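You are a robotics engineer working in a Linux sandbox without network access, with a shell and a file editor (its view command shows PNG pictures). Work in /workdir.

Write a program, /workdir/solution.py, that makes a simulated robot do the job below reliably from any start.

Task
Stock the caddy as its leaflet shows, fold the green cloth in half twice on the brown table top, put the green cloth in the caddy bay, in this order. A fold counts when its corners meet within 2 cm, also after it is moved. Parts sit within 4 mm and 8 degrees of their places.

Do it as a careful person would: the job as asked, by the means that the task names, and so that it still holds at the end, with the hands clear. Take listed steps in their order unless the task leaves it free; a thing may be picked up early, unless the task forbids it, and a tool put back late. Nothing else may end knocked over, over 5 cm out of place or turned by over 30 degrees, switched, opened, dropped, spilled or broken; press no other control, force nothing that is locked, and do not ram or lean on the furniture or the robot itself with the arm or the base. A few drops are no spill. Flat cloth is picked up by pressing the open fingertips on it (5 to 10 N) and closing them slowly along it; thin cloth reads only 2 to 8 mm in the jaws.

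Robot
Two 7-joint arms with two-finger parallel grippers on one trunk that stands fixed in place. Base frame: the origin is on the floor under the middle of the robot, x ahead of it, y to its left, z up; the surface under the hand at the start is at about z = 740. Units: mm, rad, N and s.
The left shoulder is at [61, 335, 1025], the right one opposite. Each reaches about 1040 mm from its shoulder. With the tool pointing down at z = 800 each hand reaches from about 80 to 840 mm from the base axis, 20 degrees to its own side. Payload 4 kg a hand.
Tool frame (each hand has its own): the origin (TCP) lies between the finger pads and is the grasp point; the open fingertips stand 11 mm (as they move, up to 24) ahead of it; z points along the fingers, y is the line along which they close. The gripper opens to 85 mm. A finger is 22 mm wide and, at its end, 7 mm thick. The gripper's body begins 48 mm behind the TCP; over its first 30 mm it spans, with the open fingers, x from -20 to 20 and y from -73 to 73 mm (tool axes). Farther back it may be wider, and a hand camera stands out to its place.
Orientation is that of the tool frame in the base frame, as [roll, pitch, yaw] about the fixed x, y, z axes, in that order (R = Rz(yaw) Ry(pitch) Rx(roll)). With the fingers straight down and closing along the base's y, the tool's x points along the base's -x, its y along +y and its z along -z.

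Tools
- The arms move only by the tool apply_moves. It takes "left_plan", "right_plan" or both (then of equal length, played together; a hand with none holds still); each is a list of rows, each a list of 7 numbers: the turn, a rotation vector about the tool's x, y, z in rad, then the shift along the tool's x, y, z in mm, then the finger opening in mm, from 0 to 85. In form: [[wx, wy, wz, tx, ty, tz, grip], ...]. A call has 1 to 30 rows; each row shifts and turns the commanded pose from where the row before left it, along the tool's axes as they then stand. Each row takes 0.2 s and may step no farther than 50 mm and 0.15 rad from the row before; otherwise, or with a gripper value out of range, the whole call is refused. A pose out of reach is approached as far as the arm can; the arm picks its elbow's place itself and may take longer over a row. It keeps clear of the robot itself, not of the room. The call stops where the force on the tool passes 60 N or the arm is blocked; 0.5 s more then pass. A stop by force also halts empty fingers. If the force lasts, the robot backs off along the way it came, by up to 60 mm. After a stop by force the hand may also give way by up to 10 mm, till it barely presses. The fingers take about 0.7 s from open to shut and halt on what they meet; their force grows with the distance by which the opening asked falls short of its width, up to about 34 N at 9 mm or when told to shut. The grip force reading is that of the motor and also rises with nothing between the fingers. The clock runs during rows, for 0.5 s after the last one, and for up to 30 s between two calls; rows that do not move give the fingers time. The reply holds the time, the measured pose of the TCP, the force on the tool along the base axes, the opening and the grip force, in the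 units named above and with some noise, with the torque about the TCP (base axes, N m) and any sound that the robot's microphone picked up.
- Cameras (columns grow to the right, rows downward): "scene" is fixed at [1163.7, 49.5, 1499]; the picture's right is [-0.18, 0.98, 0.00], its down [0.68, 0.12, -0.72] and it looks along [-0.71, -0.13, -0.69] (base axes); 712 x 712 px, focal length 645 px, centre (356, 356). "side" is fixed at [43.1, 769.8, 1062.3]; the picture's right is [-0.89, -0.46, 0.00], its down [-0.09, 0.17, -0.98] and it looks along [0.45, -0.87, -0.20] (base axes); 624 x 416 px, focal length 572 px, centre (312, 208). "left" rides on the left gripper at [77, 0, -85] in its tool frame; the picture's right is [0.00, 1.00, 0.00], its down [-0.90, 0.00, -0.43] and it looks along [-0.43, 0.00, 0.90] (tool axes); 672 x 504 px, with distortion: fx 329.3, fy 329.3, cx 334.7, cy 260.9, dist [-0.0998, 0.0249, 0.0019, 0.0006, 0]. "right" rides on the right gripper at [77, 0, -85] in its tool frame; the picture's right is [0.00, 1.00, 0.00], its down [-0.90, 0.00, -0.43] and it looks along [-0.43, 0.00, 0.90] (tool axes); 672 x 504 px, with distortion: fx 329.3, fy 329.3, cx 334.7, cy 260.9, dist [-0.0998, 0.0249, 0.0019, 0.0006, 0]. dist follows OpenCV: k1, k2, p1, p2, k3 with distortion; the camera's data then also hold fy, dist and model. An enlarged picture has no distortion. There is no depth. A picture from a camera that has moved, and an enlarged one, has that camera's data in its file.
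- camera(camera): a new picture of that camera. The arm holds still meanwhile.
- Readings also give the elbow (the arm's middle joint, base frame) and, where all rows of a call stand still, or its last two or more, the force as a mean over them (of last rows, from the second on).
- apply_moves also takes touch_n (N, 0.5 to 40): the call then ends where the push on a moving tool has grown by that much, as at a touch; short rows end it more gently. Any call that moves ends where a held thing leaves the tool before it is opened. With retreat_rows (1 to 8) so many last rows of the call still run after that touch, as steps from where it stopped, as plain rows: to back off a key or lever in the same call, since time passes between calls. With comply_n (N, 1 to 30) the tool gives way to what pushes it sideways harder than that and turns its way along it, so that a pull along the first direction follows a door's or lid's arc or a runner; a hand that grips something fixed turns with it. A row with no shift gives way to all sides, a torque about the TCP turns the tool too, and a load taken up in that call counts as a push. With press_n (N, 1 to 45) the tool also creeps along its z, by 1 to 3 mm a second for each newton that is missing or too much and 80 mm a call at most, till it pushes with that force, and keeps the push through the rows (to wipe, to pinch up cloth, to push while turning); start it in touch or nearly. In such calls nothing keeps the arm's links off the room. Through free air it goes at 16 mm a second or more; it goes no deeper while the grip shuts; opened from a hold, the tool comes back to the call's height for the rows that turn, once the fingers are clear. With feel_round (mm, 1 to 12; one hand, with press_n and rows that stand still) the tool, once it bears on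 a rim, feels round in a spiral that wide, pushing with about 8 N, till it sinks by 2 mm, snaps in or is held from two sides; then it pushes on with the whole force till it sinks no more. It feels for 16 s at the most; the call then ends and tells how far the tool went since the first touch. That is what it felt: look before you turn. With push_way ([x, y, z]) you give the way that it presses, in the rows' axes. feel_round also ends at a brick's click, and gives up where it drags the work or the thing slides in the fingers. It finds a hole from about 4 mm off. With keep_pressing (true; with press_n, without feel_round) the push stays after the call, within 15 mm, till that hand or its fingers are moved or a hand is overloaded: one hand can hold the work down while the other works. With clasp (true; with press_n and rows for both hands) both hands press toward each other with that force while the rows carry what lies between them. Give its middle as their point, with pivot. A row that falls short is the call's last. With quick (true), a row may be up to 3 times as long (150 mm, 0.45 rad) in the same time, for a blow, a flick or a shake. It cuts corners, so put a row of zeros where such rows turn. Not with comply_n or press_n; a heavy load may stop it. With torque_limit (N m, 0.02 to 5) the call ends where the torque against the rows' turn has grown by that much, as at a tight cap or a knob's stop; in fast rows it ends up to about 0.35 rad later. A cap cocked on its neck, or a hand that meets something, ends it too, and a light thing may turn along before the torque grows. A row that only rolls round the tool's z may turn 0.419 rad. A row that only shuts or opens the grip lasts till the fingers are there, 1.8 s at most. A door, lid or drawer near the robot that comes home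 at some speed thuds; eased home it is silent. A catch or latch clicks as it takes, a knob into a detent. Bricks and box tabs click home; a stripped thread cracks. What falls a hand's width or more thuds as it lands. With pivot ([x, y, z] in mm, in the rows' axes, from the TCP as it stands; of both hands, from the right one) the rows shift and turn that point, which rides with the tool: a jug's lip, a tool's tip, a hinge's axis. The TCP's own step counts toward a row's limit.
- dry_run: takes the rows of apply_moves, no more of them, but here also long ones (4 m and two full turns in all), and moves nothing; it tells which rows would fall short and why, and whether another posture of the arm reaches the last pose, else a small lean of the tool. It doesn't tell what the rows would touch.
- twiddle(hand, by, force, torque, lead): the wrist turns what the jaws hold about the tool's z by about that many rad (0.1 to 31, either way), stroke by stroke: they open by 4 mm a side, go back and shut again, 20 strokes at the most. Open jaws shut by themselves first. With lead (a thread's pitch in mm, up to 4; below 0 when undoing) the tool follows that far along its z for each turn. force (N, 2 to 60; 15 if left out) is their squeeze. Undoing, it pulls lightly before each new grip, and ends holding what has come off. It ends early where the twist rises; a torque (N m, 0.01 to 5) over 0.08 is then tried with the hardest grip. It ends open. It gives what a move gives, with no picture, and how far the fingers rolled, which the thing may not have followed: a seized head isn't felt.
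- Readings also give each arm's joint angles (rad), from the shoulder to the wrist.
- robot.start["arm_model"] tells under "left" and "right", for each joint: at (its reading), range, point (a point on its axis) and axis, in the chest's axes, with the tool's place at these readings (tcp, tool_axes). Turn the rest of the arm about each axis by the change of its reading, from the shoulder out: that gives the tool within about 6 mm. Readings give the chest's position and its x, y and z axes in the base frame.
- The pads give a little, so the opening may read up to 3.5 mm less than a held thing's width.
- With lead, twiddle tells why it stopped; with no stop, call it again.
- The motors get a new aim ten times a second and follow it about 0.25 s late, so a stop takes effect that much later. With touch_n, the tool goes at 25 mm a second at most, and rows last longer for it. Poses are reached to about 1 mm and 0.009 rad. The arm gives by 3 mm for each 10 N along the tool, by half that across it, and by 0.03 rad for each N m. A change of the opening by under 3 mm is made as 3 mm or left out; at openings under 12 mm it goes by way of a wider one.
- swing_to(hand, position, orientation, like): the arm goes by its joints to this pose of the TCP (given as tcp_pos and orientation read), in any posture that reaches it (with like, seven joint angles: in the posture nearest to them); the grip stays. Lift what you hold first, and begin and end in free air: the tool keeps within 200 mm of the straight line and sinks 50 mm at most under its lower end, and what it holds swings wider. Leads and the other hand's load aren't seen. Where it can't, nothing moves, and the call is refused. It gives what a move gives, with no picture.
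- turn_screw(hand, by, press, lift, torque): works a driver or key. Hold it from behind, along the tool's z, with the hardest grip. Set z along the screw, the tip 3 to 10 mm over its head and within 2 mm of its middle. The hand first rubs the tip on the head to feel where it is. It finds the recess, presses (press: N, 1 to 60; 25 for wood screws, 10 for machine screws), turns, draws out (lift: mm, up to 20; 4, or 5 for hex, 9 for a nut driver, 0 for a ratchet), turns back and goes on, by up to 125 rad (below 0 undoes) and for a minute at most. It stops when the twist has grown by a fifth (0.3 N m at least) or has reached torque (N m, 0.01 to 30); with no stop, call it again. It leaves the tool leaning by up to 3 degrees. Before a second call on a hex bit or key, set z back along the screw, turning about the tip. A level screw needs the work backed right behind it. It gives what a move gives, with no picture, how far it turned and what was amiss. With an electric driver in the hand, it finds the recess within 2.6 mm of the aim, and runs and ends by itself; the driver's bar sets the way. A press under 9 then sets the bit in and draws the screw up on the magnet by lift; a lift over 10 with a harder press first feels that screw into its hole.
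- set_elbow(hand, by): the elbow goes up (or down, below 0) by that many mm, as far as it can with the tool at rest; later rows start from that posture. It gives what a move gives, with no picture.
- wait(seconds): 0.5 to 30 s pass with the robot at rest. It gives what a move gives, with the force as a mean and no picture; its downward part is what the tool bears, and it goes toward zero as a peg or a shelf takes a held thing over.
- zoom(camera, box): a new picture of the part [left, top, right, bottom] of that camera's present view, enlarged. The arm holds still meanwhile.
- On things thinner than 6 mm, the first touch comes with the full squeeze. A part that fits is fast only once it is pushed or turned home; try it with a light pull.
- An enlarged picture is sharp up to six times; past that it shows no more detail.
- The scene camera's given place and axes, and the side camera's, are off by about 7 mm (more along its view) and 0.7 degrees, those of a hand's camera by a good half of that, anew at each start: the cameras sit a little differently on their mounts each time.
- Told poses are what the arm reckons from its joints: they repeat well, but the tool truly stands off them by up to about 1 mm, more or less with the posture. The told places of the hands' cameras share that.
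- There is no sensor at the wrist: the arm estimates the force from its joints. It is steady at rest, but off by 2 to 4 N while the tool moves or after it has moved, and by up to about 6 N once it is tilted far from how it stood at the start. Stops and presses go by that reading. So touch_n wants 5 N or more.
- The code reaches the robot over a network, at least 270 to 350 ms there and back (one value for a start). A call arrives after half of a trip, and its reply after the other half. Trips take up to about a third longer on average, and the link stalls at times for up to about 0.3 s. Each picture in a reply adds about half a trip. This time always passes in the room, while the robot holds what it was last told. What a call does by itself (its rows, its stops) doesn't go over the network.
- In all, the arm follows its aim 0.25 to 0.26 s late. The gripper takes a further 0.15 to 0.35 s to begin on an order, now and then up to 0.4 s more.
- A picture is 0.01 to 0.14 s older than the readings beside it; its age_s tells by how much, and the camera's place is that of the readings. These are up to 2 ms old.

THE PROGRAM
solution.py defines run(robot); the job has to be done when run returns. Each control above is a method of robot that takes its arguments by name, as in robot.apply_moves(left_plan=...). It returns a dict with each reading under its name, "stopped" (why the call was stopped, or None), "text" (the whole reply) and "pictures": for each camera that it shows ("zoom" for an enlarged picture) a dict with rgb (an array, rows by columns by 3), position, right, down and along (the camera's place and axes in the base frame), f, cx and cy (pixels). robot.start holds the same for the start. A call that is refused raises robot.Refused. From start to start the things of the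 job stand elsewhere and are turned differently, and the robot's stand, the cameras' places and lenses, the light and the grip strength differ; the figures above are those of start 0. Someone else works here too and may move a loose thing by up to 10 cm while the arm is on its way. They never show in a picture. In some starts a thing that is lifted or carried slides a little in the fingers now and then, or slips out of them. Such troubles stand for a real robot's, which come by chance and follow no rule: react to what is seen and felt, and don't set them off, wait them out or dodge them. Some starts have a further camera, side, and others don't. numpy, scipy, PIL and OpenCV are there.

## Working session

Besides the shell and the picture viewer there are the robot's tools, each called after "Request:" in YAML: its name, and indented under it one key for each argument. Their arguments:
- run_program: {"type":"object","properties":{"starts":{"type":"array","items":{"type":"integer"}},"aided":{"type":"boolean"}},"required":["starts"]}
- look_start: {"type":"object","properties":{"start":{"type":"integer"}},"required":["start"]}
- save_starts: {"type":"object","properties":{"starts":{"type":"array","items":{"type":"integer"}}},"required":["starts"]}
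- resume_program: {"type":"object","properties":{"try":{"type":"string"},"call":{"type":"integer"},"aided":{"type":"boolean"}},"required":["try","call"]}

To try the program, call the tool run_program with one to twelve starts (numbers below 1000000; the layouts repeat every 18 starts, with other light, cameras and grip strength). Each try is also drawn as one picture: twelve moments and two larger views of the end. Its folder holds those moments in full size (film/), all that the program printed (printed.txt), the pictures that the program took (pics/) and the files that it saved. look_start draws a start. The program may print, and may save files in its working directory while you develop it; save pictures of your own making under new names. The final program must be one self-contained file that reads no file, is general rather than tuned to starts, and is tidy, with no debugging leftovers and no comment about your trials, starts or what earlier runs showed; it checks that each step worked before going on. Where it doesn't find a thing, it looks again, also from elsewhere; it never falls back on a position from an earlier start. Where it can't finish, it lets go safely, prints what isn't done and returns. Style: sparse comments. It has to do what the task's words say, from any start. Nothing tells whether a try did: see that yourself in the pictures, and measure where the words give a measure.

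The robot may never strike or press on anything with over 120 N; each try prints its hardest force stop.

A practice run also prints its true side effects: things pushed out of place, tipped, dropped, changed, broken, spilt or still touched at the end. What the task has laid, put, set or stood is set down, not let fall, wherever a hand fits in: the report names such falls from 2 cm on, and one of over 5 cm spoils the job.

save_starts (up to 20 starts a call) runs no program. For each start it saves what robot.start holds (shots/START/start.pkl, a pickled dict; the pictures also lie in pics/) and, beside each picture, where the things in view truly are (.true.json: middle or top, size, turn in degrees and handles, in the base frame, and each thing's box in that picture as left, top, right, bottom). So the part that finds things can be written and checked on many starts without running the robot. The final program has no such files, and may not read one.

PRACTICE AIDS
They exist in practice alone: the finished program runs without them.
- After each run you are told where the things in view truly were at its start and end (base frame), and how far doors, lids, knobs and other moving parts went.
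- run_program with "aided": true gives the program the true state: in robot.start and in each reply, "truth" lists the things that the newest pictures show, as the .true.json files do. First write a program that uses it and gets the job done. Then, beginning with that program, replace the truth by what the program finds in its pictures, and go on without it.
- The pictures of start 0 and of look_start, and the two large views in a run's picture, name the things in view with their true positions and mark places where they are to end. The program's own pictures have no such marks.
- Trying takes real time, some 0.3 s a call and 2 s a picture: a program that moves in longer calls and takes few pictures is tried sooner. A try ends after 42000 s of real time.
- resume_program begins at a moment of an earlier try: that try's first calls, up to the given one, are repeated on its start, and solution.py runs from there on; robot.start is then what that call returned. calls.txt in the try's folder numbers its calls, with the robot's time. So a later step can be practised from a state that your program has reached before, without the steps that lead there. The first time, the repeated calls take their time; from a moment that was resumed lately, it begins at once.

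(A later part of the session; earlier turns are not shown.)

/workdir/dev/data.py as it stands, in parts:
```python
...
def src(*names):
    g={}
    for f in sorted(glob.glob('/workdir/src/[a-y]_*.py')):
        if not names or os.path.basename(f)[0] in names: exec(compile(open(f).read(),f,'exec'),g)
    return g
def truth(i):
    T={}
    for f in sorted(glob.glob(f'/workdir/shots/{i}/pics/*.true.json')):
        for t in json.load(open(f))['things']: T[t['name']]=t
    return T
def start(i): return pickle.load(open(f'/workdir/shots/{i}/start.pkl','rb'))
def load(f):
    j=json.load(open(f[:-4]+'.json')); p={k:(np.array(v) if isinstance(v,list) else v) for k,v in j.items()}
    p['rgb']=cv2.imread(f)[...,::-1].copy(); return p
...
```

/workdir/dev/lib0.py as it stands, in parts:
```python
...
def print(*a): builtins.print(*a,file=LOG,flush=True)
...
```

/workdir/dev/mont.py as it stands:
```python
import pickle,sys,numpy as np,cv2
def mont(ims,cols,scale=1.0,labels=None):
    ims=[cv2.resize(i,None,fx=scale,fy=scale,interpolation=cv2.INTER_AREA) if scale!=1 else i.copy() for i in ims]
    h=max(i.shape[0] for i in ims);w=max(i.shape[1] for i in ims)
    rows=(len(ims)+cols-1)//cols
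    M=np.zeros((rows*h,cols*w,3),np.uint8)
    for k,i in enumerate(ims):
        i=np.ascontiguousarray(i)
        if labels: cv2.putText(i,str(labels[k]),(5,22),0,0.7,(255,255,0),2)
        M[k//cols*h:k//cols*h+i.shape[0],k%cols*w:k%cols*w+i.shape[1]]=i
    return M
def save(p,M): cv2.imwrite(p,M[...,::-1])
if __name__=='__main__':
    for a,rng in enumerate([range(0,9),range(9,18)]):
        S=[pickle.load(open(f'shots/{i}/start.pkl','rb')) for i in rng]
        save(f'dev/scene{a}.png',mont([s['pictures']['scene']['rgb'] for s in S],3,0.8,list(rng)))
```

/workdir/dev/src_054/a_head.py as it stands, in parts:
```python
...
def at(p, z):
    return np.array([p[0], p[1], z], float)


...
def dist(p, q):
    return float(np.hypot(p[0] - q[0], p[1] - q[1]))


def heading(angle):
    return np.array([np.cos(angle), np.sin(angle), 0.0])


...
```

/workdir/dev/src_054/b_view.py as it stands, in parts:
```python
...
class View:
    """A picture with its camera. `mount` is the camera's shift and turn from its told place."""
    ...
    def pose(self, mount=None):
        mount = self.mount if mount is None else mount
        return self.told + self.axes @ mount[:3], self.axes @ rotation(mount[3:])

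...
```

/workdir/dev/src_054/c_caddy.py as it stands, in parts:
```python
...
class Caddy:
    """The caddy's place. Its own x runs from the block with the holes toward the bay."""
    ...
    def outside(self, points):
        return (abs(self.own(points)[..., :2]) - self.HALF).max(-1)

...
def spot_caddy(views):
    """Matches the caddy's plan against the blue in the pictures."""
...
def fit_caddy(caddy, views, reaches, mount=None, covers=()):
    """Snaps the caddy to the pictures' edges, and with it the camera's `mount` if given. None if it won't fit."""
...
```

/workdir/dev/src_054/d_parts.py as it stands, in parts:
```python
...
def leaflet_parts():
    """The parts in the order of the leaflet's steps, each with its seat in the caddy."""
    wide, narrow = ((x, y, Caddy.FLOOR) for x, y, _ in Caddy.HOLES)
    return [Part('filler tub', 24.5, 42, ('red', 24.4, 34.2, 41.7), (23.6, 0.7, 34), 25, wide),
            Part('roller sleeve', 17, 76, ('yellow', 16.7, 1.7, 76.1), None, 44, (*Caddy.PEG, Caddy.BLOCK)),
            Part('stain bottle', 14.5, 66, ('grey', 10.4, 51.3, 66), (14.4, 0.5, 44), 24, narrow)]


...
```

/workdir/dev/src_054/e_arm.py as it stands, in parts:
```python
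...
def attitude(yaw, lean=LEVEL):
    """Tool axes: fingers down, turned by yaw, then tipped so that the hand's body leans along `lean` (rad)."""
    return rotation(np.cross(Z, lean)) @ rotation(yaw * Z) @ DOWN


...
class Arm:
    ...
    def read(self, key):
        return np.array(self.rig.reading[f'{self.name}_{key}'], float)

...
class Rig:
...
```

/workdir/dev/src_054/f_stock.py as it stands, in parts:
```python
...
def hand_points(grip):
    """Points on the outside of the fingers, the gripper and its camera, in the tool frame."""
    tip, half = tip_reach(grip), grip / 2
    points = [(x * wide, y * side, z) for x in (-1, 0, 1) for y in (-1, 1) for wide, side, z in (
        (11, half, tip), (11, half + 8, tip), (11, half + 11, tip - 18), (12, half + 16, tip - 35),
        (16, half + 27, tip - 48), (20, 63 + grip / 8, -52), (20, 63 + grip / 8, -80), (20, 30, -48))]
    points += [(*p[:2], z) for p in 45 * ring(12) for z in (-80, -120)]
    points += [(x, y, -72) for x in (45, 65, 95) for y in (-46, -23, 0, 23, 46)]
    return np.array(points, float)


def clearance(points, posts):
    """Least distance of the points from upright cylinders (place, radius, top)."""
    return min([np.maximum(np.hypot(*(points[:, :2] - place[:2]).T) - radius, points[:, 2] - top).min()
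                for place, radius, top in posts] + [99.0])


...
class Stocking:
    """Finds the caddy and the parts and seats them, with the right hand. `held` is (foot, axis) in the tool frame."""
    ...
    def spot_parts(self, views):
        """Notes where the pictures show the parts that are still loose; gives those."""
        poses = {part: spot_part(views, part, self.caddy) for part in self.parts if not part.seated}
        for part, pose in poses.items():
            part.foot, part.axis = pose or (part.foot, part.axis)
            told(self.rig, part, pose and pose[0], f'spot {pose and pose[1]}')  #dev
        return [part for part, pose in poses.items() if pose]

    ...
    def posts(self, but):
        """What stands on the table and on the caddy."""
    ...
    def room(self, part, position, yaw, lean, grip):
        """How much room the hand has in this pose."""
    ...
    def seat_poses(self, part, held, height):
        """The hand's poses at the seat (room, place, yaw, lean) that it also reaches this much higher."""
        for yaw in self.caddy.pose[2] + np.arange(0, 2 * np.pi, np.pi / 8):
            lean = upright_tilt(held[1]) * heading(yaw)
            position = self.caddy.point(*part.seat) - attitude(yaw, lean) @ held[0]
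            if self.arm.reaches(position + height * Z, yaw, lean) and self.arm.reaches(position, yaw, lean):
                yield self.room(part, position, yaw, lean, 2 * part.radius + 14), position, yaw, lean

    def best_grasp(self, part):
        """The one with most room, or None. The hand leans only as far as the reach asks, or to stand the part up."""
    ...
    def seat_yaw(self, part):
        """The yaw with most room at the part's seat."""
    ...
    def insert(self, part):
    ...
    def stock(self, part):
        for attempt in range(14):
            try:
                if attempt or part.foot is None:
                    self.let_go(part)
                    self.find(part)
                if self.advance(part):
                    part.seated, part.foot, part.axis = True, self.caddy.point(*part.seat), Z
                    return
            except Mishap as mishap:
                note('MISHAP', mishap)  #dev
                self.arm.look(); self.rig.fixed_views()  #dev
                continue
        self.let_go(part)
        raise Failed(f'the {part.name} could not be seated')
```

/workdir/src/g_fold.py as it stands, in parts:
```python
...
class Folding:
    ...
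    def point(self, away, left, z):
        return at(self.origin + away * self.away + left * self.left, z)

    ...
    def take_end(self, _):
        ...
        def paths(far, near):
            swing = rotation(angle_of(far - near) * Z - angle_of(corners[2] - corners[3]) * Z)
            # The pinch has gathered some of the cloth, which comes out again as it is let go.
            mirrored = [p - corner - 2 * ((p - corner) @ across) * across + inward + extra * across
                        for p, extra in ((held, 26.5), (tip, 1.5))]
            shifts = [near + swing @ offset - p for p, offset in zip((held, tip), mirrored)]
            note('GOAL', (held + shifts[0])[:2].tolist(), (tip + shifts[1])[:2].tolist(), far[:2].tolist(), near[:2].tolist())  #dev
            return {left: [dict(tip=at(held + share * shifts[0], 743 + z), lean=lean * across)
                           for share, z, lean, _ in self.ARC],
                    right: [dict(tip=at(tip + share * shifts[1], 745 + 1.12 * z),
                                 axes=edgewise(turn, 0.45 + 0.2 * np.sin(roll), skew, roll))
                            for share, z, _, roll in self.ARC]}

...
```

View /workdir/runs/054_start495/film.png

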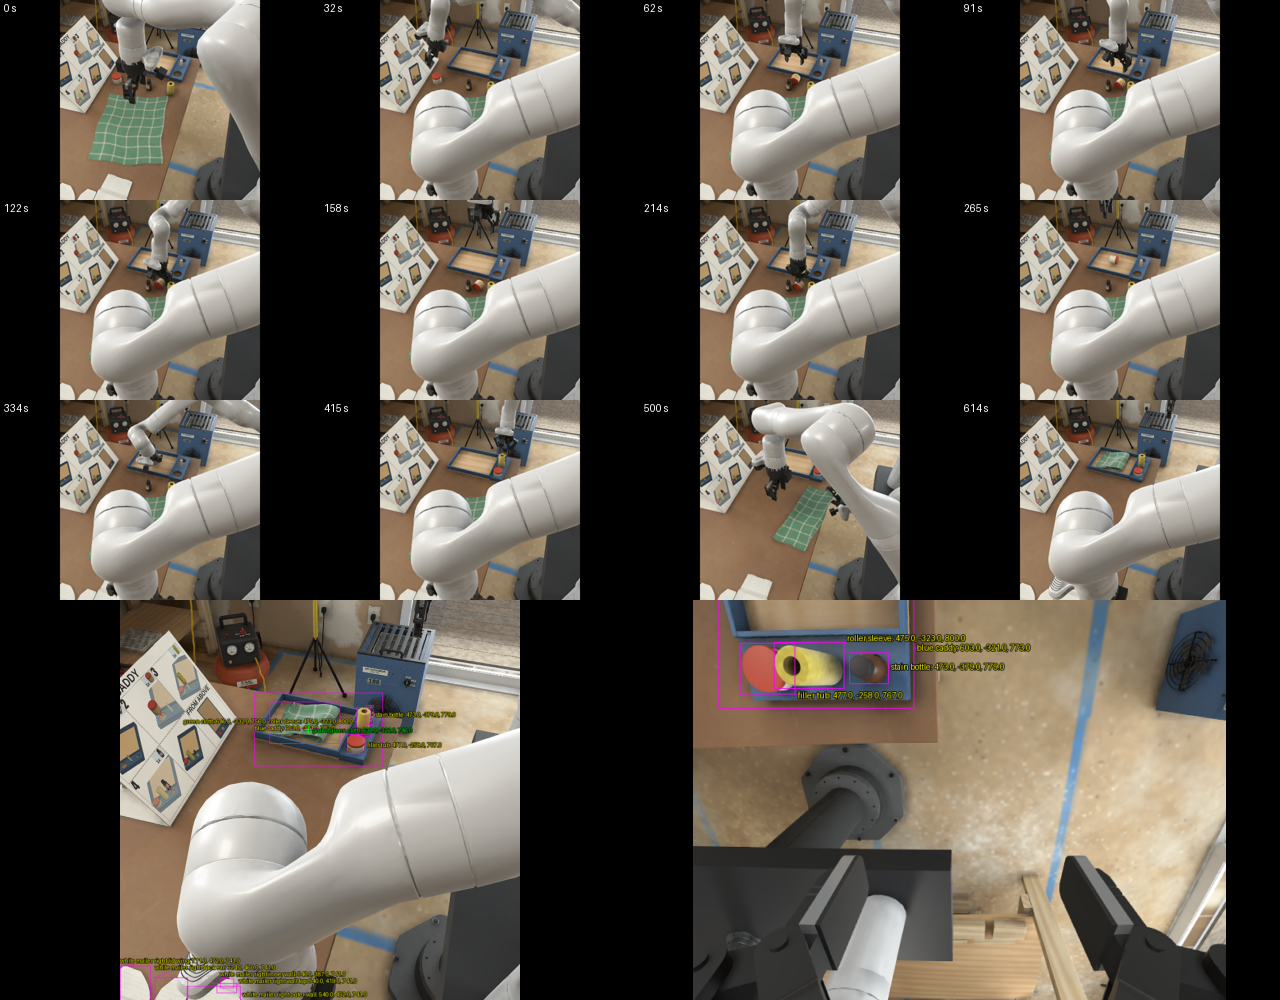

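```bash
cd /workdir; ls runs/054_start495/pics | grep png | head -70 | tr '\n' ' '; cat dev/pm.py; sed -n 128,146p src/f_stock.py; cat dev/data.py
```

```text
000_left.png 000_right.png 000_scene.png 000_side.png 006_right.png 008_right.png 011_right.png 014_right.png 016_right.png 021_right.png 026_right.png 029_right.png 031_right.png 034_right.png 036_right.png 041_right.png 046_right.png 049_right.png 051_right.png 054_right.png 056_right.png 062_right.png 065_right.png 067_right.png 070_right.png 072_right.png 078_right.png 081_right.png 083_right.png 091_right.png 093_right.png 096_right.png 098_right.png 100_right.png 106_right.png 108_right.png 111_right.png 113_right.png 116_right.png 121_right.png 124_right.png 126_right.png 133_right.png 136_right.png 138_right.png 140_right.png 143_right.png 147_right.png 156_right.png 159_right.png 161_right.png 163_right.png 165_right.png 170_right.png 179_right.png 181_right.png 183_right.png 186_right.png 188_right.png 192_right.png 201_right.png 203_right.png 205_right.png 208_right.png 210_right.png 214_right.png 216_right.png 222_right.png 224_right.png 226_right.png import sys,glob,os
sys.path.insert(0,os.path.dirname(__file__))
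from mont import *
# pm.py run cols scale [pattern or indices]
run=sorted(glob.glob(f'runs/{sys.argv[1]}*'))[-1]
cols=int(sys.argv[2]); sc=float(sys.argv[3])
F=[f for f in sorted(glob.glob(run+'/pics/*.png')) if '/000_' not in f]
if len(sys.argv)>4:
    sel=sys.argv[4]
    if ':' in sel: a,b=sel.split(':'); F=F[int(a) if a else None:int(b) if b else None]
    else: F=[f for f in F if any(s in os.path.basename(f) for s in sel.split(','))]
print(run,len(F))
save('dev/a.png',mont([cv2.imread(f)[...,::-1] for f in F],cols,sc,[os.path.basename(f)[:-4] for f in F]))
    def ready(self, part):
        """Whether the part stands so that it can go straight to its seat."""
        return part.axis[2] >= 0.999 and not self.caddy.raised(part.foot)

    def grasps(self, part):
        """Ways to take the part: the TCP's place, the yaw, the tilt and the span between the jaws."""
        across = 2 * part.radius
        if part.standing:
            tip = part.foot + part.hold * part.axis
            for yaw, tilt in product(np.arange(24) * np.pi / 12, np.arange(-4, 5) * 0.15):
                yield tip + Z * (tip_reach(across) * np.cos(tilt) + 11 * abs(tilt)), yaw, tilt, across
            return
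        quarters, shifts = (range(4), (0, -1, 1)) if part.axis[2] < 0.25 else ((0, 2), (0, 1, 1.6))
        ways = list(product(quarters, np.arange(-2, 3) * 0.25, shifts))
        # To stand a lying part up the hand leans far over its top, and there is room for that only toward the right.
        for quarter, tilt, shift in ways + [(0, 0.95, 0)] * bool(part.axis[1] < -0.8):
            yaw, span = angle_of(part.axis) + quarter * np.pi / 2, part.height if quarter % 2 else across
            along = attitude(yaw, tilt * heading(yaw))[:, 2]
            aside = 4 * heading(yaw) if quarter % 2 else 9 * part.axis
import json,glob,pickle,numpy as np,cv2,sys,os
np.set_printoptions(precision=2,suppress=True,linewidth=200)
sys.path.insert(0,'/workdir/dev')
from mont import mont,save
def src(*names):
    g={}
    for f in sorted(glob.glob('/workdir/src/[a-y]_*.py')):
        if not names or os.path.basename(f)[0] in names: exec(compile(open(f).read(),f,'exec'),g)
    return g
def truth(i):
    T={}
    for f in sorted(glob.glob(f'/workdir/shots/{i}/pics/*.true.json')):
        for t in json.load(open(f))['things']: T[t['name']]=t
    return T
def start(i): return pickle.load(open(f'/workdir/shots/{i}/start.pkl','rb'))
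def load(f):
    j=json.load(open(f[:-4]+'.json')); p={k:(np.array(v) if isinstance(v,list) else v) for k,v in j.items()}
    p['rgb']=cv2.imread(f)[...,::-1].copy(); return p
def kept(run):
    K=pickle.load(open(f'/workdir/runs/{run}/kept.pkl','rb'))
    F=[f for f in sorted(glob.glob(f'/workdir/runs/{run}/pics/*.png')) if '/000_' not in f and (f.endswith('left.png') or f.endswith('right.png'))]
    for k,f in zip(K,F): k['pic']['rgb']=cv2.imread(f)[...,::-1].copy(); k['file']=f
    return K[:len(F)]
```

```bash
cd /workdir; python3 dev/pm.py 054_start495 6 0.45 3:39
```

```text
runs/054_start495 36
```

View /workdir/dev/a.png

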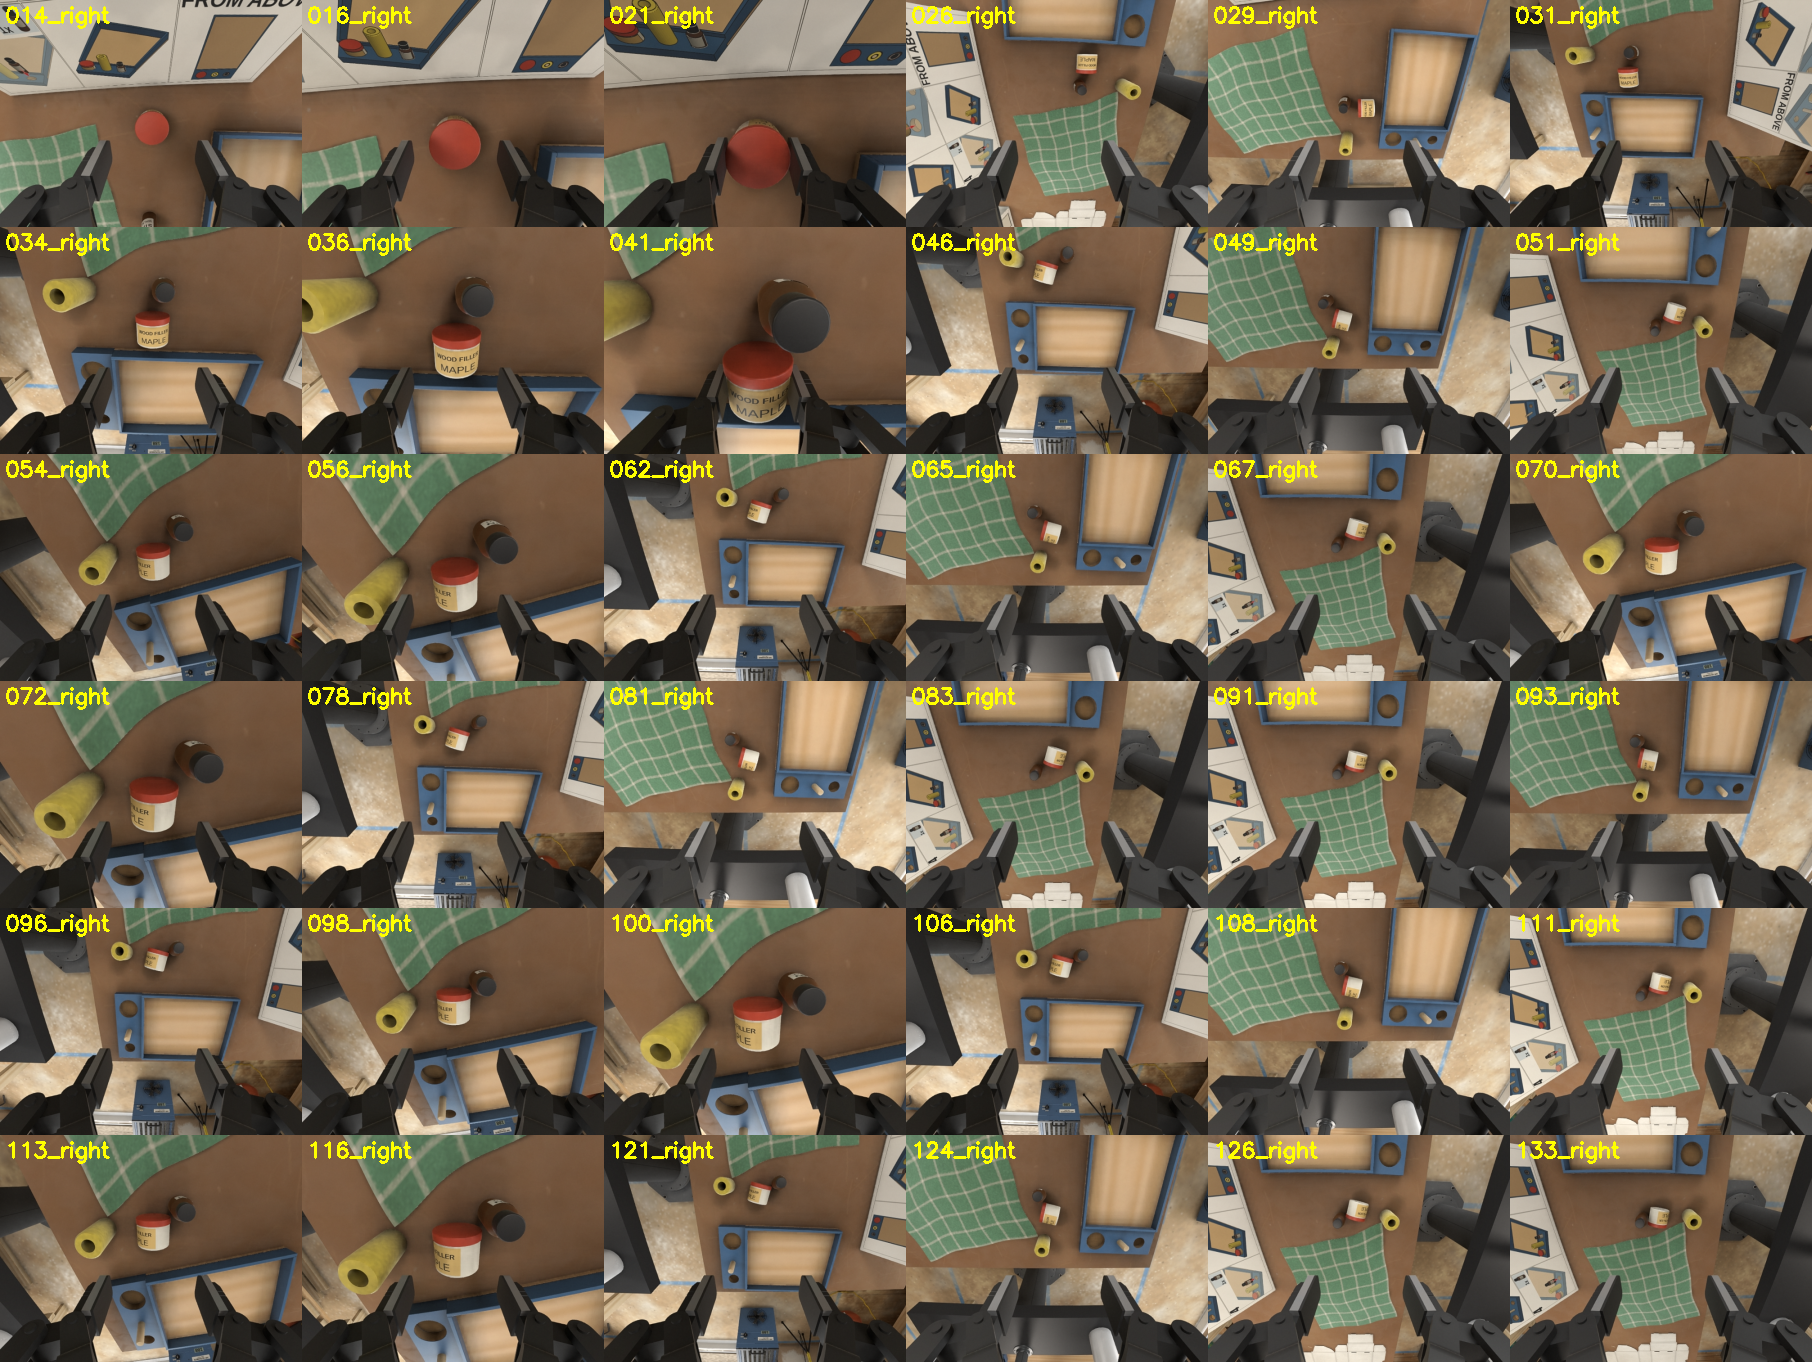

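```bash
cd /workdir; cat > dev/t103.py <<'E'
import sys; sys.path.insert(0,'dev')
from data import *
g=src(); g['note']=print; g['told']=lambda *a:None; globals().update(g)
R='runs/054_start495/pics/'
V=lambda n,grip=85:View(load(R+f'{n:03d}_right.png'),mount,grip)
mount=np.zeros(6)
vs=[V(n) for n in (6,8,11)]
c=fit_caddy(spot_caddy(vs),vs,(14,8,4,3),mount); print(c.pose,mount)
class Rb: start=start(9)
rig=Rig(Rb); st=Stocking(rig); st.caddy=c; st.spot_parts(vs)
for p in st.parts: print(p.name,p.foot,p.axis)
for ns in ((26,29,31),(46,49,51),(62,65,67),(91,93,96),(106,108,111),(133,136,138)):
    vs=[V(n,67) for n in ns]; st.spot_parts(vs); p=st.parts[0]
    print(ns,[(q.foot,q.axis) for q in st.parts])
    b=st.best_grasp(p); print('  grasp',b)
    if b:
        pos,yaw,tilt,span=b; lean=tilt*heading(yaw); P=pos+hand_points(min(span+18,85))@attitude(yaw,lean).T
        print('  room',st.room(p,pos,yaw,lean,min(span+18,85)),'lowest',P[:,2].min(),[round(clearance(P,[q]),1) for q in st.posts(p)])
E
python3 dev/t103.py 2>&1 | grep -v "flat\|lean " ; python3 - <<'E'
import json,numpy as np
for n in (34,36,41,54,56,70,72,98,100,113,116,140,143,147):
    j=json.load(open(f'/workdir/runs/054_start495/pics/{n:03d}_right.json')); print(n,np.round(j['position']),np.round(j['along'],2),np.round(j['right'],2))
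E
```

```text
[ 603.12 -321.15    6.25] [-1.99 -0.17  8.58  0.   -0.    0.  ]
filler tub [ 781.67 -120.98  740.  ] [0. 0. 1.]
roller sleeve [ 472.06 -115.28  740.  ] [0. 0. 1.]
stain bottle [ 592.95 -116.98  740.  ] [0. 0. 1.]
(26, 29, 31) [(array([ 580.57, -193.56,  764.5 ]), array([0., 1., 0.])), (array([ 472.06, -115.28,  740.  ]), array([0., 0., 1.])), (array([ 592.49, -116.83,  740.  ]), array([0., 0., 1.]))]
  grasp merit 19 {}
  grasp (array([ 580.57, -172.56,  777.25]), 4.71238898038469, np.float64(0.0), 49.0)
  room 25.54435449968023 lowest 760.45 [99.0, np.float64(35.6), np.float64(35.6), np.float64(35.6), np.float64(25.5), np.float64(25.5), np.float64(25.5)]
(46, 49, 51) [(array([ 538.68, -166.64,  764.5 ]), array([0.34, 0.94, 0.  ])), (array([ 471.46, -115.47,  740.  ]), array([0., 0., 1.])), (array([ 593.74, -111.5 ,  740.  ]), array([0., 0., 1.]))]
  grasp merit 3 {}
  grasp (array([ 548.94, -138.45,  777.25]), 4.363323129985824, np.float64(0.0), 49.0)
  room 3.758864318548362 lowest 760.45 [99.0, np.float64(3.8), np.float64(3.8), np.float64(3.8), np.float64(15.2), np.float64(15.2), np.float64(15.2)]
(62, 65, 67) [(array([ 541.72, -167.78,  764.5 ]), array([0.26, 0.97, 0.  ])), (array([ 472.  , -116.39,  740.  ]), array([0., 0., 1.])), (array([ 593.98, -111.31,  740.  ]), array([0., 0., 1.]))]
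  grasp merit 3 {}
  grasp (array([ 547.16, -147.5 ,  777.25]), 4.4505895925855405, np.float64(0.0), 49.0)
  room 3.857618054685691 lowest 760.45 [99.0, np.float64(3.9), np.float64(3.9), np.float64(3.9), np.float64(19.2), np.float64(19.2), np.float64(19.2)]
(91, 93, 96) [(array([ 544.97, -154.47,  764.5 ]), array([0.26, 0.97, 0.  ])), (array([ 472.  , -116.39,  740.  ]), array([0., 0., 1.])), (array([ 593.98, -111.31,  740.  ]), array([0., 0., 1.]))]
  grasp merit 3 {}
  grasp (array([ 548.08, -142.87,  777.25]), 4.4505895925855405, np.float64(0.0), 49.0)
  room 3.694867129531037 lowest 760.45 [99.0, np.float64(3.7), np.float64(3.7), np.float64(3.7), np.float64(17.0), np.float64(17.0), np.float64(17.0)]
(106, 108, 111) [(array([ 544.84, -155.2 ,  764.5 ]), array([0.26, 0.97, 0.  ])), (array([ 472.  , -116.39,  740.  ]), array([0., 0., 1.])), (array([ 593.64, -111.64,  740.  ]), array([0., 0., 1.]))]
  grasp merit 3 {}
  grasp (array([ 547.95, -143.61,  777.25]), 4.4505895925855405, np.float64(0.0), 49.0)
  room 3.9765332377494644 lowest 760.45 [99.0, np.float64(4.0), np.float64(4.0), np.float64(4.0), np.float64(17.3), np.float64(17.3), np.float64(17.3)]
(133, 136, 138) [(array([ 548.14, -137.16,  764.5 ]), array([0.17, 0.98, 0.  ])), (array([ 472.  , -116.39,  740.  ]), array([0., 0., 1.])), (array([ 593.54, -111.76,  740.  ]), array([0., 0., 1.]))]
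  grasp merit 7 {}
  grasp (array([ 547.84, -115.78,  778.3 ]), 2.9670597283903604, np.float64(0.0), 42)
  room 20.299999999999955 lowest 759.75 [99.0, np.float64(39.9), np.float64(39.9), np.float64(39.9), np.float64(20.3), np.float64(20.3), np.float64(20.3)]
34 [580. -95. 980.] [ 0.   -0.43 -0.9 ] [1. 0. 0.]
36 [578. -96. 912.] [ 0.   -0.43 -0.9 ] [ 1.  0. -0.]
41 [578. -96. 863.] [ 0.   -0.43 -0.9 ] [1. 0. 0.]
54 [574. -65. 978.] [-0.15 -0.41 -0.9 ] [ 0.94 -0.34 -0.  ]
56 [575. -66. 912.] [-0.15 -0.41 -0.9 ] [ 0.94 -0.34 -0.  ]
70 [567. -73. 979.] [-0.11 -0.42 -0.9 ] [ 0.97 -0.26  0.  ]
72 [565. -73. 912.] [-0.11 -0.42 -0.9 ] [ 0.97 -0.26  0.  ]
98 [567. -68. 980.] [-0.1  -0.41 -0.9 ] [ 0.97 -0.26  0.01]
100 [565. -70. 914.] [-0.1  -0.41 -0.9 ] [ 0.97 -0.26  0.01]
113 [567. -69. 981.] [-0.12 -0.41 -0.9 ] [ 0.97 -0.25 -0.01]
116 [565. -70. 913.] [-0.12 -0.41 -0.9 ] [ 0.97 -0.25 -0.01]
140 [ 622. -130.  980.] [-0.42  0.07 -0.9 ] [-0.17 -0.99  0.  ]
143 [ 627. -125.  913.] [-0.43  0.07 -0.9 ] [-0.17 -0.99  0.  ]
147 [ 625. -130.  863.] [-0.42  0.07 -0.9 ] [-0.17 -0.99  0.  ]
```

```bash
cd /workdir; ls runs/054_start490/pics | grep png | tail -16 | tr '\n' ' '; ls runs/054_start490/film; python3 dev/pm.py 054_start490 4 0.65 -12:
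```

```text
096_side.png 098_left.png 101_left.png 103_left.png 107_left.png 108_right.png 124_left.png 127_left.png 130_right.png 141_left.png 154_left.png 156_left.png 165_left.png 168_right.png 178_right.png 185_right.png 00_0s.png
01_23s.png
02_48s.png
03_87s.png
04_108s.png
05_131s.png
06_158s.png
07_179s.png
08_211s.png
09_263s.png
10_311s.png
11_351s.png
runs/054_start490 12
```

View /workdir/dev/a.png

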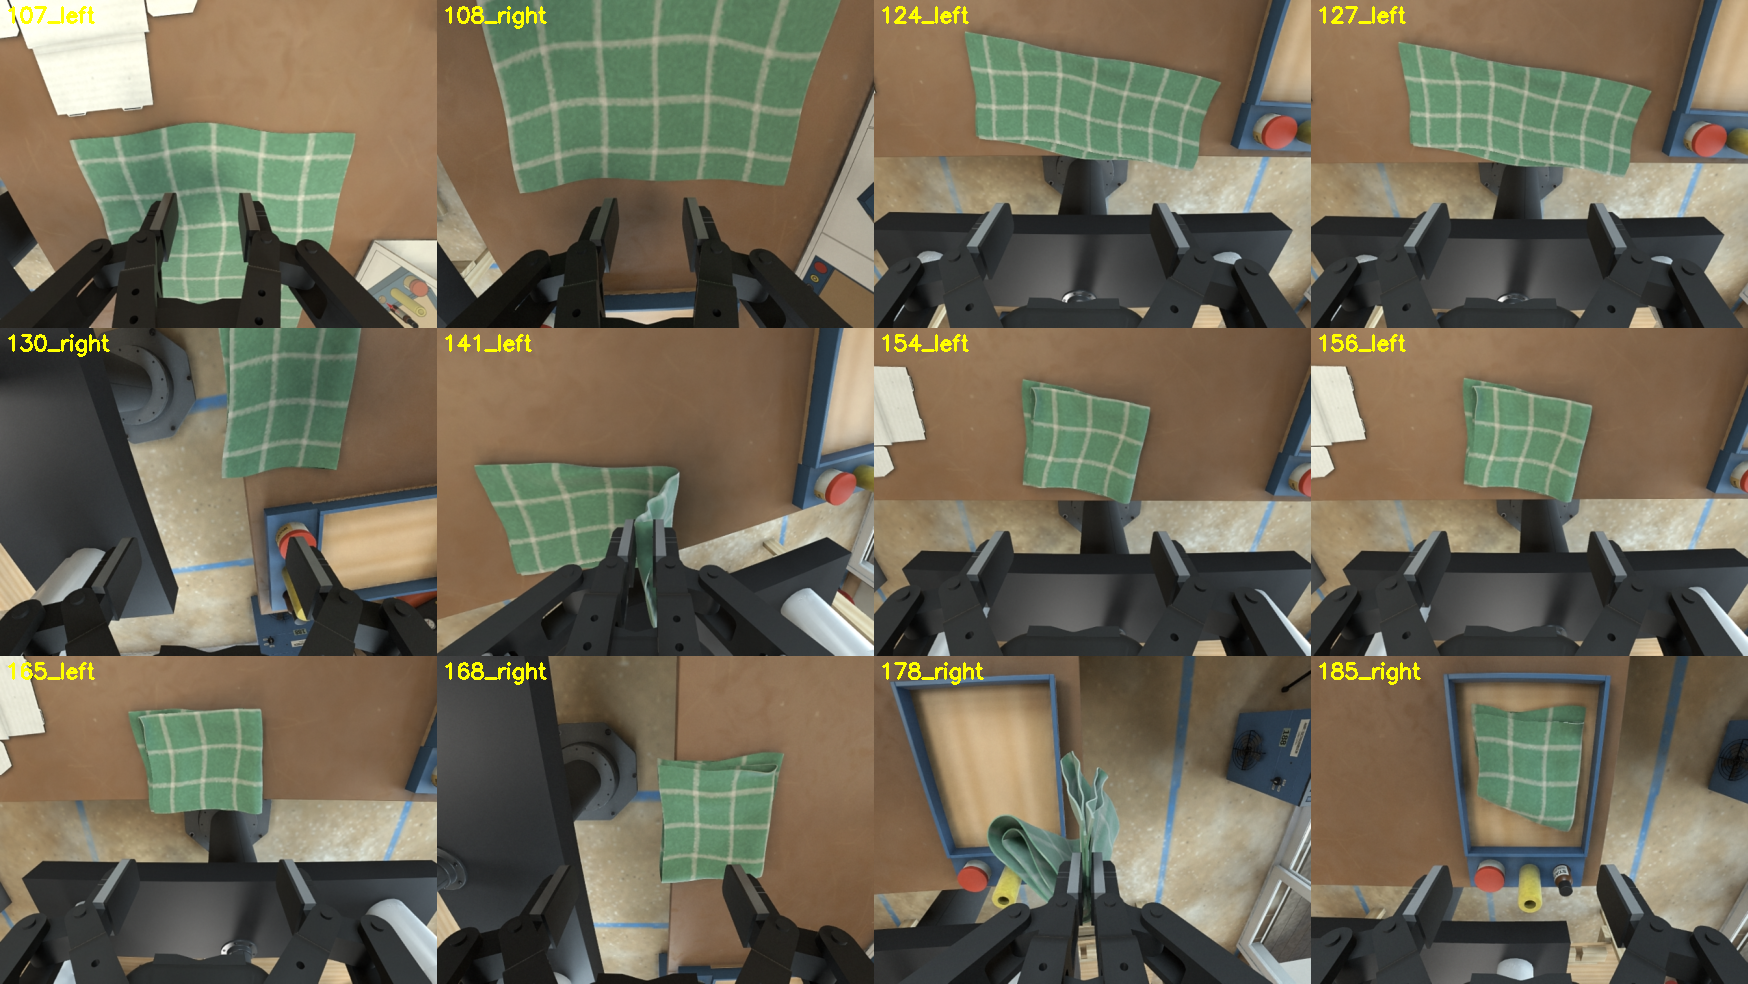

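```bash
cd /workdir; cat > dev/t104.py <<'E'
import sys; sys.path.insert(0,'dev')
from data import *
ims=[];lab=[]
for r in sorted(sum((glob.glob(f'runs/{a}_*') for a in sys.argv[1:]),[])):
    F=[f for f in sorted(glob.glob(r+'/pics/*right.png'))]
    ims.append(cv2.imread(F[-2])[100:470,120:500,::-1].copy()); lab.append(r[5:8]+' '+r[-3:]+' L%d'%(int(r[-3:])%18))
save('dev/a.png',mont(ims,8,0.6,lab))
E
python3 dev/t104.py 049 050 053 054
```

```text
(no output)
```

View /workdir/dev/a.png

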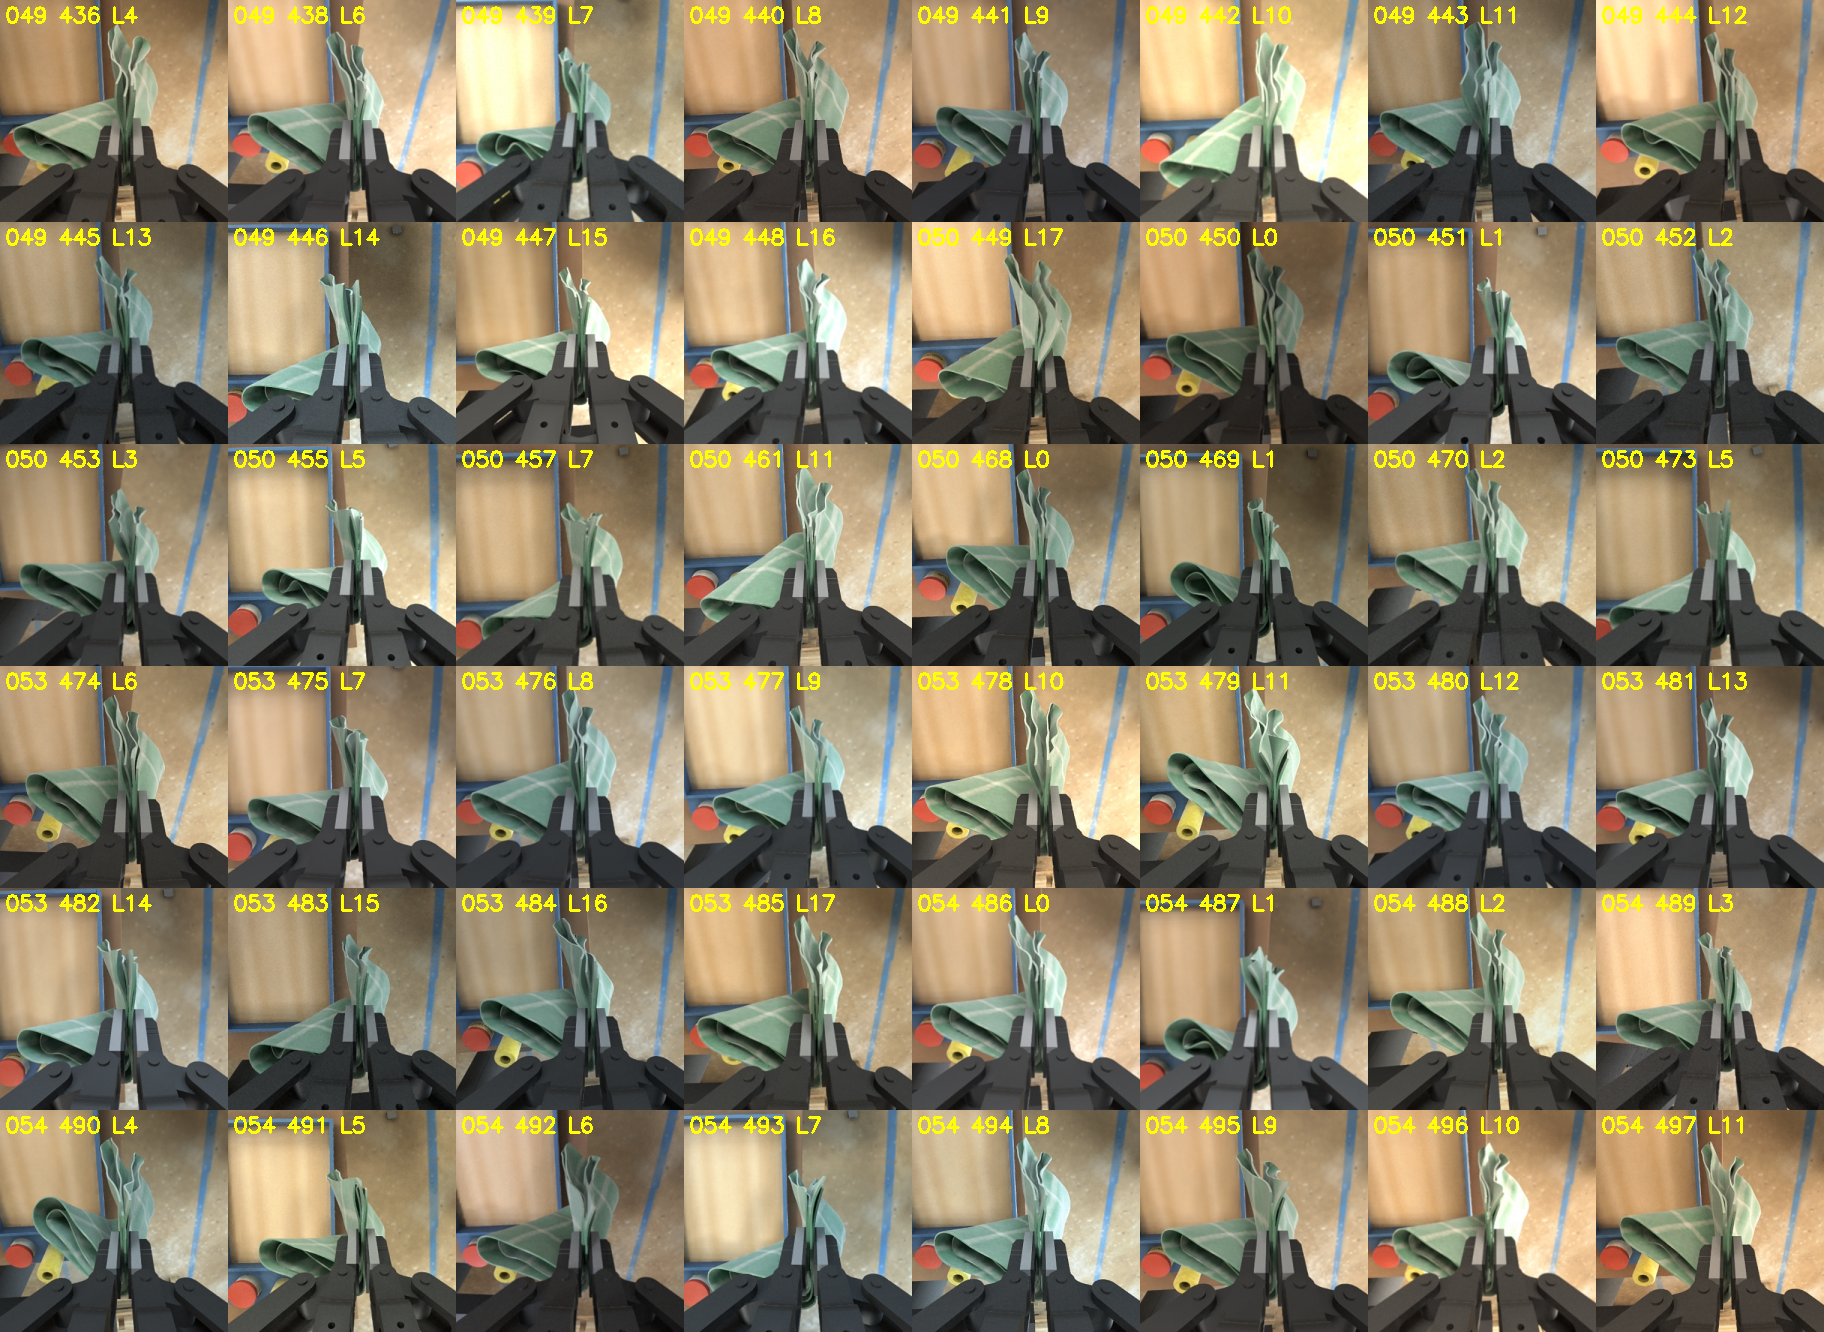

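```bash
cd /workdir; python3 - <<'E'
s=open('src/f_stock.py').read()
def rep(a,b):
    global s
    assert s.count(a)==1,a; s=s.replace(a,b)
rep("""    points = [(x * wide, y * side, z) for x in (-1, 0, 1) for y in (-1, 1) for wide, side, z in (
        (11, half, tip), (11, half + 8, tip), (11, half + 11, tip - 18), (12, half + 16, tip - 35),
        (16, half + 27, tip - 48), (20, 63 + grip / 8, -52), (20, 63 + grip / 8, -80), (20, 30, -48))]
""","""    finger = [(11, half + 8, tip), (11, half + 11, tip - 18), (12, half + 16, tip - 35), (16, half + 27, tip - 48),
              (20, 63 + grip / 8, -52)]
    side = [*np.linspace(finger[:-1], finger[1:], 4)[1:].reshape(-1, 3), finger[0], (11, half, tip),
            (20, 63 + grip / 8, -80), (20, 30, -48)]
    points = [np.multiply(p, (x, y, 1)) for p in side for x in (-1, 0, 1) for y in (-1, 1)]
""")
rep("for attempt in range(14):","for attempt in range(20):")
open('src/f_stock.py','w').write(s)
E
sed -i 's/((held, 26.5), (tip, 1.5))/((held, 24), (tip, -1))/' src/g_fold.py
python3 dev/t103.py 2>&1 | grep -v "flat\|lean \|^(" 
cat > dev/t105.py <<'E'
import sys,time; sys.path.insert(0,'dev')
from data import *
def build(d):
    g={}
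    for f in sorted(glob.glob(d+'/[a-y]_*.py')): exec(compile(open(f).read(),f,'exec'),g)
    g['note']=lambda *a:None; g['told']=lambda *a:None; return g
out=[]
for d in ('dev/src_054','src'):
    g=build(d); rows=[]; t=time.time()
    for i in range(18):
        T=truth(i)
        class Rb: start=start(i)
        st=g['Stocking'](g['Rig'](Rb)); c=T['blue caddy']; st.caddy=g['Caddy'](*c['centre'][:2],np.radians(c['yaw']+90))
        if not all(p.name in T for p in st.parts): print('skip',i); continue
        for p in st.parts: p.foot=g['at'](T[p.name]['centre'],740)
        for p in st.parts:
            pos,yaw,tilt,span=st.best_grasp(p); lean=tilt*g['heading'](yaw); A=g['attitude'](yaw,lean)
            st.held=((p.foot-pos)@A,p.axis@A); sy=st.seat_yaw(p)
            rs=[r for r,_,y,_ in st.seat_poses(p,st.held,80) if y==sy][0]
            rows.append((i,p.name[:6],round(yaw,2),round(tilt,2),round(sy,2),round(st.room(p,pos,yaw,lean,span+18),1),round(rs,1)))
            p.foot=st.caddy.point(*p.seat); p.seated=True
    print(d,time.time()-t); out.append(rows)
for a,b in zip(*out):
    if a[:5]!=b[:5] or abs(a[5]-b[5])>1 and b[5]<20 or abs(a[6]-b[6])>1 and b[6]<20: print(*a,'|',*b[2:])
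print(min(r[5] for r in out[1]),min(r[6] for r in out[1]))
E
python3 dev/t105.py
```

```text
[ 603.12 -321.15    6.25] [-1.99 -0.17  8.58  0.   -0.    0.  ]
filler tub [ 781.67 -120.98  740.  ] [0. 0. 1.]
roller sleeve [ 472.06 -115.28  740.  ] [0. 0. 1.]
stain bottle [ 592.95 -116.98  740.  ] [0. 0. 1.]
  grasp merit 19 {}
  grasp (array([ 580.57, -172.56,  777.25]), 4.71238898038469, np.float64(0.0), 49.0)
  room 25.54435449968023 lowest 760.45 [99.0, np.float64(35.6), np.float64(35.6), np.float64(35.6), np.float64(25.5), np.float64(25.5), np.float64(25.5)]
  grasp merit -3 {}
  grasp (array([ 540.7 , -161.11,  775.69]), 4.363323129985824, np.float64(0.5), 49.0)
  room 10.640823562094123 lowest 755.6721096996977 [np.float64(69.6), np.float64(10.6), np.float64(10.6), np.float64(10.6), np.float64(32.6), np.float64(32.6), np.float64(32.6)]
  grasp merit 2 {}
  grasp (array([ 543.25, -162.1 ,  775.69]), 4.4505895925855405, np.float64(0.5), 49.0)
  room 16.1862717051255 lowest 755.6721096996977 [np.float64(71.5), np.float64(16.2), np.float64(16.2), np.float64(16.2), np.float64(30.0), np.float64(30.0), np.float64(30.0)]
  grasp merit 2 {}
  grasp (array([ 546.55, -133.15,  778.3 ]), 2.8797932657906435, np.float64(0.0), 42)
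  room 14.85711677953752 lowest 759.75 [99.0, np.float64(42.3), np.float64(42.3), np.float64(42.3), np.float64(14.9), np.float64(14.9), np.float64(14.9)]
  grasp merit 2 {}
  grasp (array([ 546.41, -133.88,  778.3 ]), 2.8797932657906435, np.float64(0.0), 42)
  room 14.601104192427648 lowest 759.75 [99.0, np.float64(42.3), np.float64(42.3), np.float64(42.3), np.float64(14.6), np.float64(14.6), np.float64(14.6)]
  grasp merit 7 {}
  grasp (array([ 547.84, -115.78,  778.3 ]), 2.9670597283903604, np.float64(0.0), 42)
  room 20.299999999999955 lowest 759.75 [99.0, np.float64(39.9), np.float64(39.9), np.float64(39.9), np.float64(20.3), np.float64(20.3), np.float64(20.3)]
dev/src_054 14.681302309036255
src 15.604222297668457
0 filler 5.76 -0.15 3.53 14.7 12.8 | 5.76 -0.15 3.53 11.9 10.1
1 filler 3.67 0.0 2.82 38.4 11.1 | 3.67 0.0 2.82 38.4 7.7
3 filler 3.67 0.0 6.82 40.6 10.9 | 3.67 0.0 5.64 40.6 7.9
4 filler 6.02 0.0 2.73 16.8 11.1 | 5.76 0.0 2.73 13.8 7.7
5 filler 3.67 0.0 2.68 33.6 11.1 | 3.67 0.0 2.68 31.9 7.7
6 filler 3.67 0.0 2.85 44.5 11.1 | 3.67 0.0 2.85 42.7 7.7
7 filler 3.67 0.0 2.77 41.8 11.1 | 3.67 0.0 2.77 41.8 7.7
8 filler 3.67 0.0 2.75 20.6 11.1 | 3.93 0.0 2.75 23.5 7.7
10 filler 3.67 0.0 2.77 23.0 11.1 | 3.67 0.0 2.77 23.0 7.7
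11 filler 3.93 0.0 2.77 19.9 11.1 | 3.93 0.0 2.77 19.2 7.7
12 filler 3.67 0.0 2.68 36.7 11.1 | 3.67 0.0 2.68 35.9 7.7
13 filler 4.45 0.0 2.7 16.2 11.1 | 4.45 0.0 2.7 16.2 7.7
14 filler 4.19 0.0 2.75 24.7 11.1 | 4.19 0.0 2.75 24.7 7.7
16 filler 3.67 0.0 2.68 23.0 11.1 | 3.67 0.0 2.68 21.9 7.7
16 roller 3.14 0.3 3.07 13.6 16.4 | 3.4 0.3 3.07 12.4 16.4
17 filler 3.4 0.0 2.77 25.5 11.1 | 3.4 0.0 2.77 23.6 7.7
11.9 7.7
```

```bash
cd /workdir; cat > dev/t106.py <<'E'
import sys,time; sys.path.insert(0,'dev')
from data import *
from multiprocessing import Pool
g=src(); g['note']=lambda *a:None; g['told']=lambda *a:None; globals().update(g)
L=[]
for i in range(18):
    T=truth(i); c=T['blue caddy']['centre']; tb=T['brown table top'].get('top') or T['brown table top'].get('centre')
    L.append((np.array(tb[:2]),np.array(c[:2])-tb[:2],[np.array(T[p.name]['centre'][:2])-tb[:2] for p in leaflet_parts()]))
C=np.array([l[1] for l in L]); P=np.array([p for l in L for p in l[2]])
class Rb: start=start(0)
def job(k):
    r=np.random.default_rng(k); tb=np.array([r.choice([680,730,780]),r.choice([175,225,275,325])])
    st=Stocking(Rig(Rb)); st.caddy=Caddy(*(tb+r.uniform(C.min(0)-10,C.max(0)+10)),r.choice([0,np.pi])+r.uniform(-.17,.17))
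    for p in st.parts:
        while True:
            f=at(tb+r.uniform(P.min(0)-10,P.max(0)+10),740)
            if st.caddy.outside(f)>p.radius+18 and all(q.foot is None or dist(q.foot,f)>q.radius+p.radius+15 for q in st.parts): break
        p.foot=f
    out=[]
    for p in st.parts:
        b=st.best_grasp(p)
        if b is None: out.append((k,p.name,'NO GRASP',p.foot[:2].round(),st.caddy.pose.round(2)))
        else:
            pos,yaw,tilt,span=b; lean=tilt*heading(yaw); A=attitude(yaw,lean); st.held=((p.foot-pos)@A,p.axis@A)
            try:
                sy=st.seat_yaw(p); rs=[r for r,_,y,_ in st.seat_poses(p,st.held,80) if y==sy][0]
                if rs<4: out.append((k,p.name,'tight',round(rs,1),round(tilt,2),p.foot[:2].round(),st.caddy.pose.round(2)))
            except Mishap: out.append((k,p.name,'NO SEAT',round(tilt,2),p.foot[:2].round(),st.caddy.pose.round(2)))
        p.foot=st.caddy.point(*p.seat); p.seated=True
    return out
if __name__=='__main__':
    print(C.min(0),C.max(0),P.min(0),P.max(0))
    for o in sum(Pool(2).map(job,range(300)),[]): print(*o)
E
time python3 dev/t106.py
```

```text
[-167. -563.] [ -93. -523.] [-308. -411.] [  58. -251.]
real	2m27.225s
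user	4m44.591s
sys	0m0.108s
```

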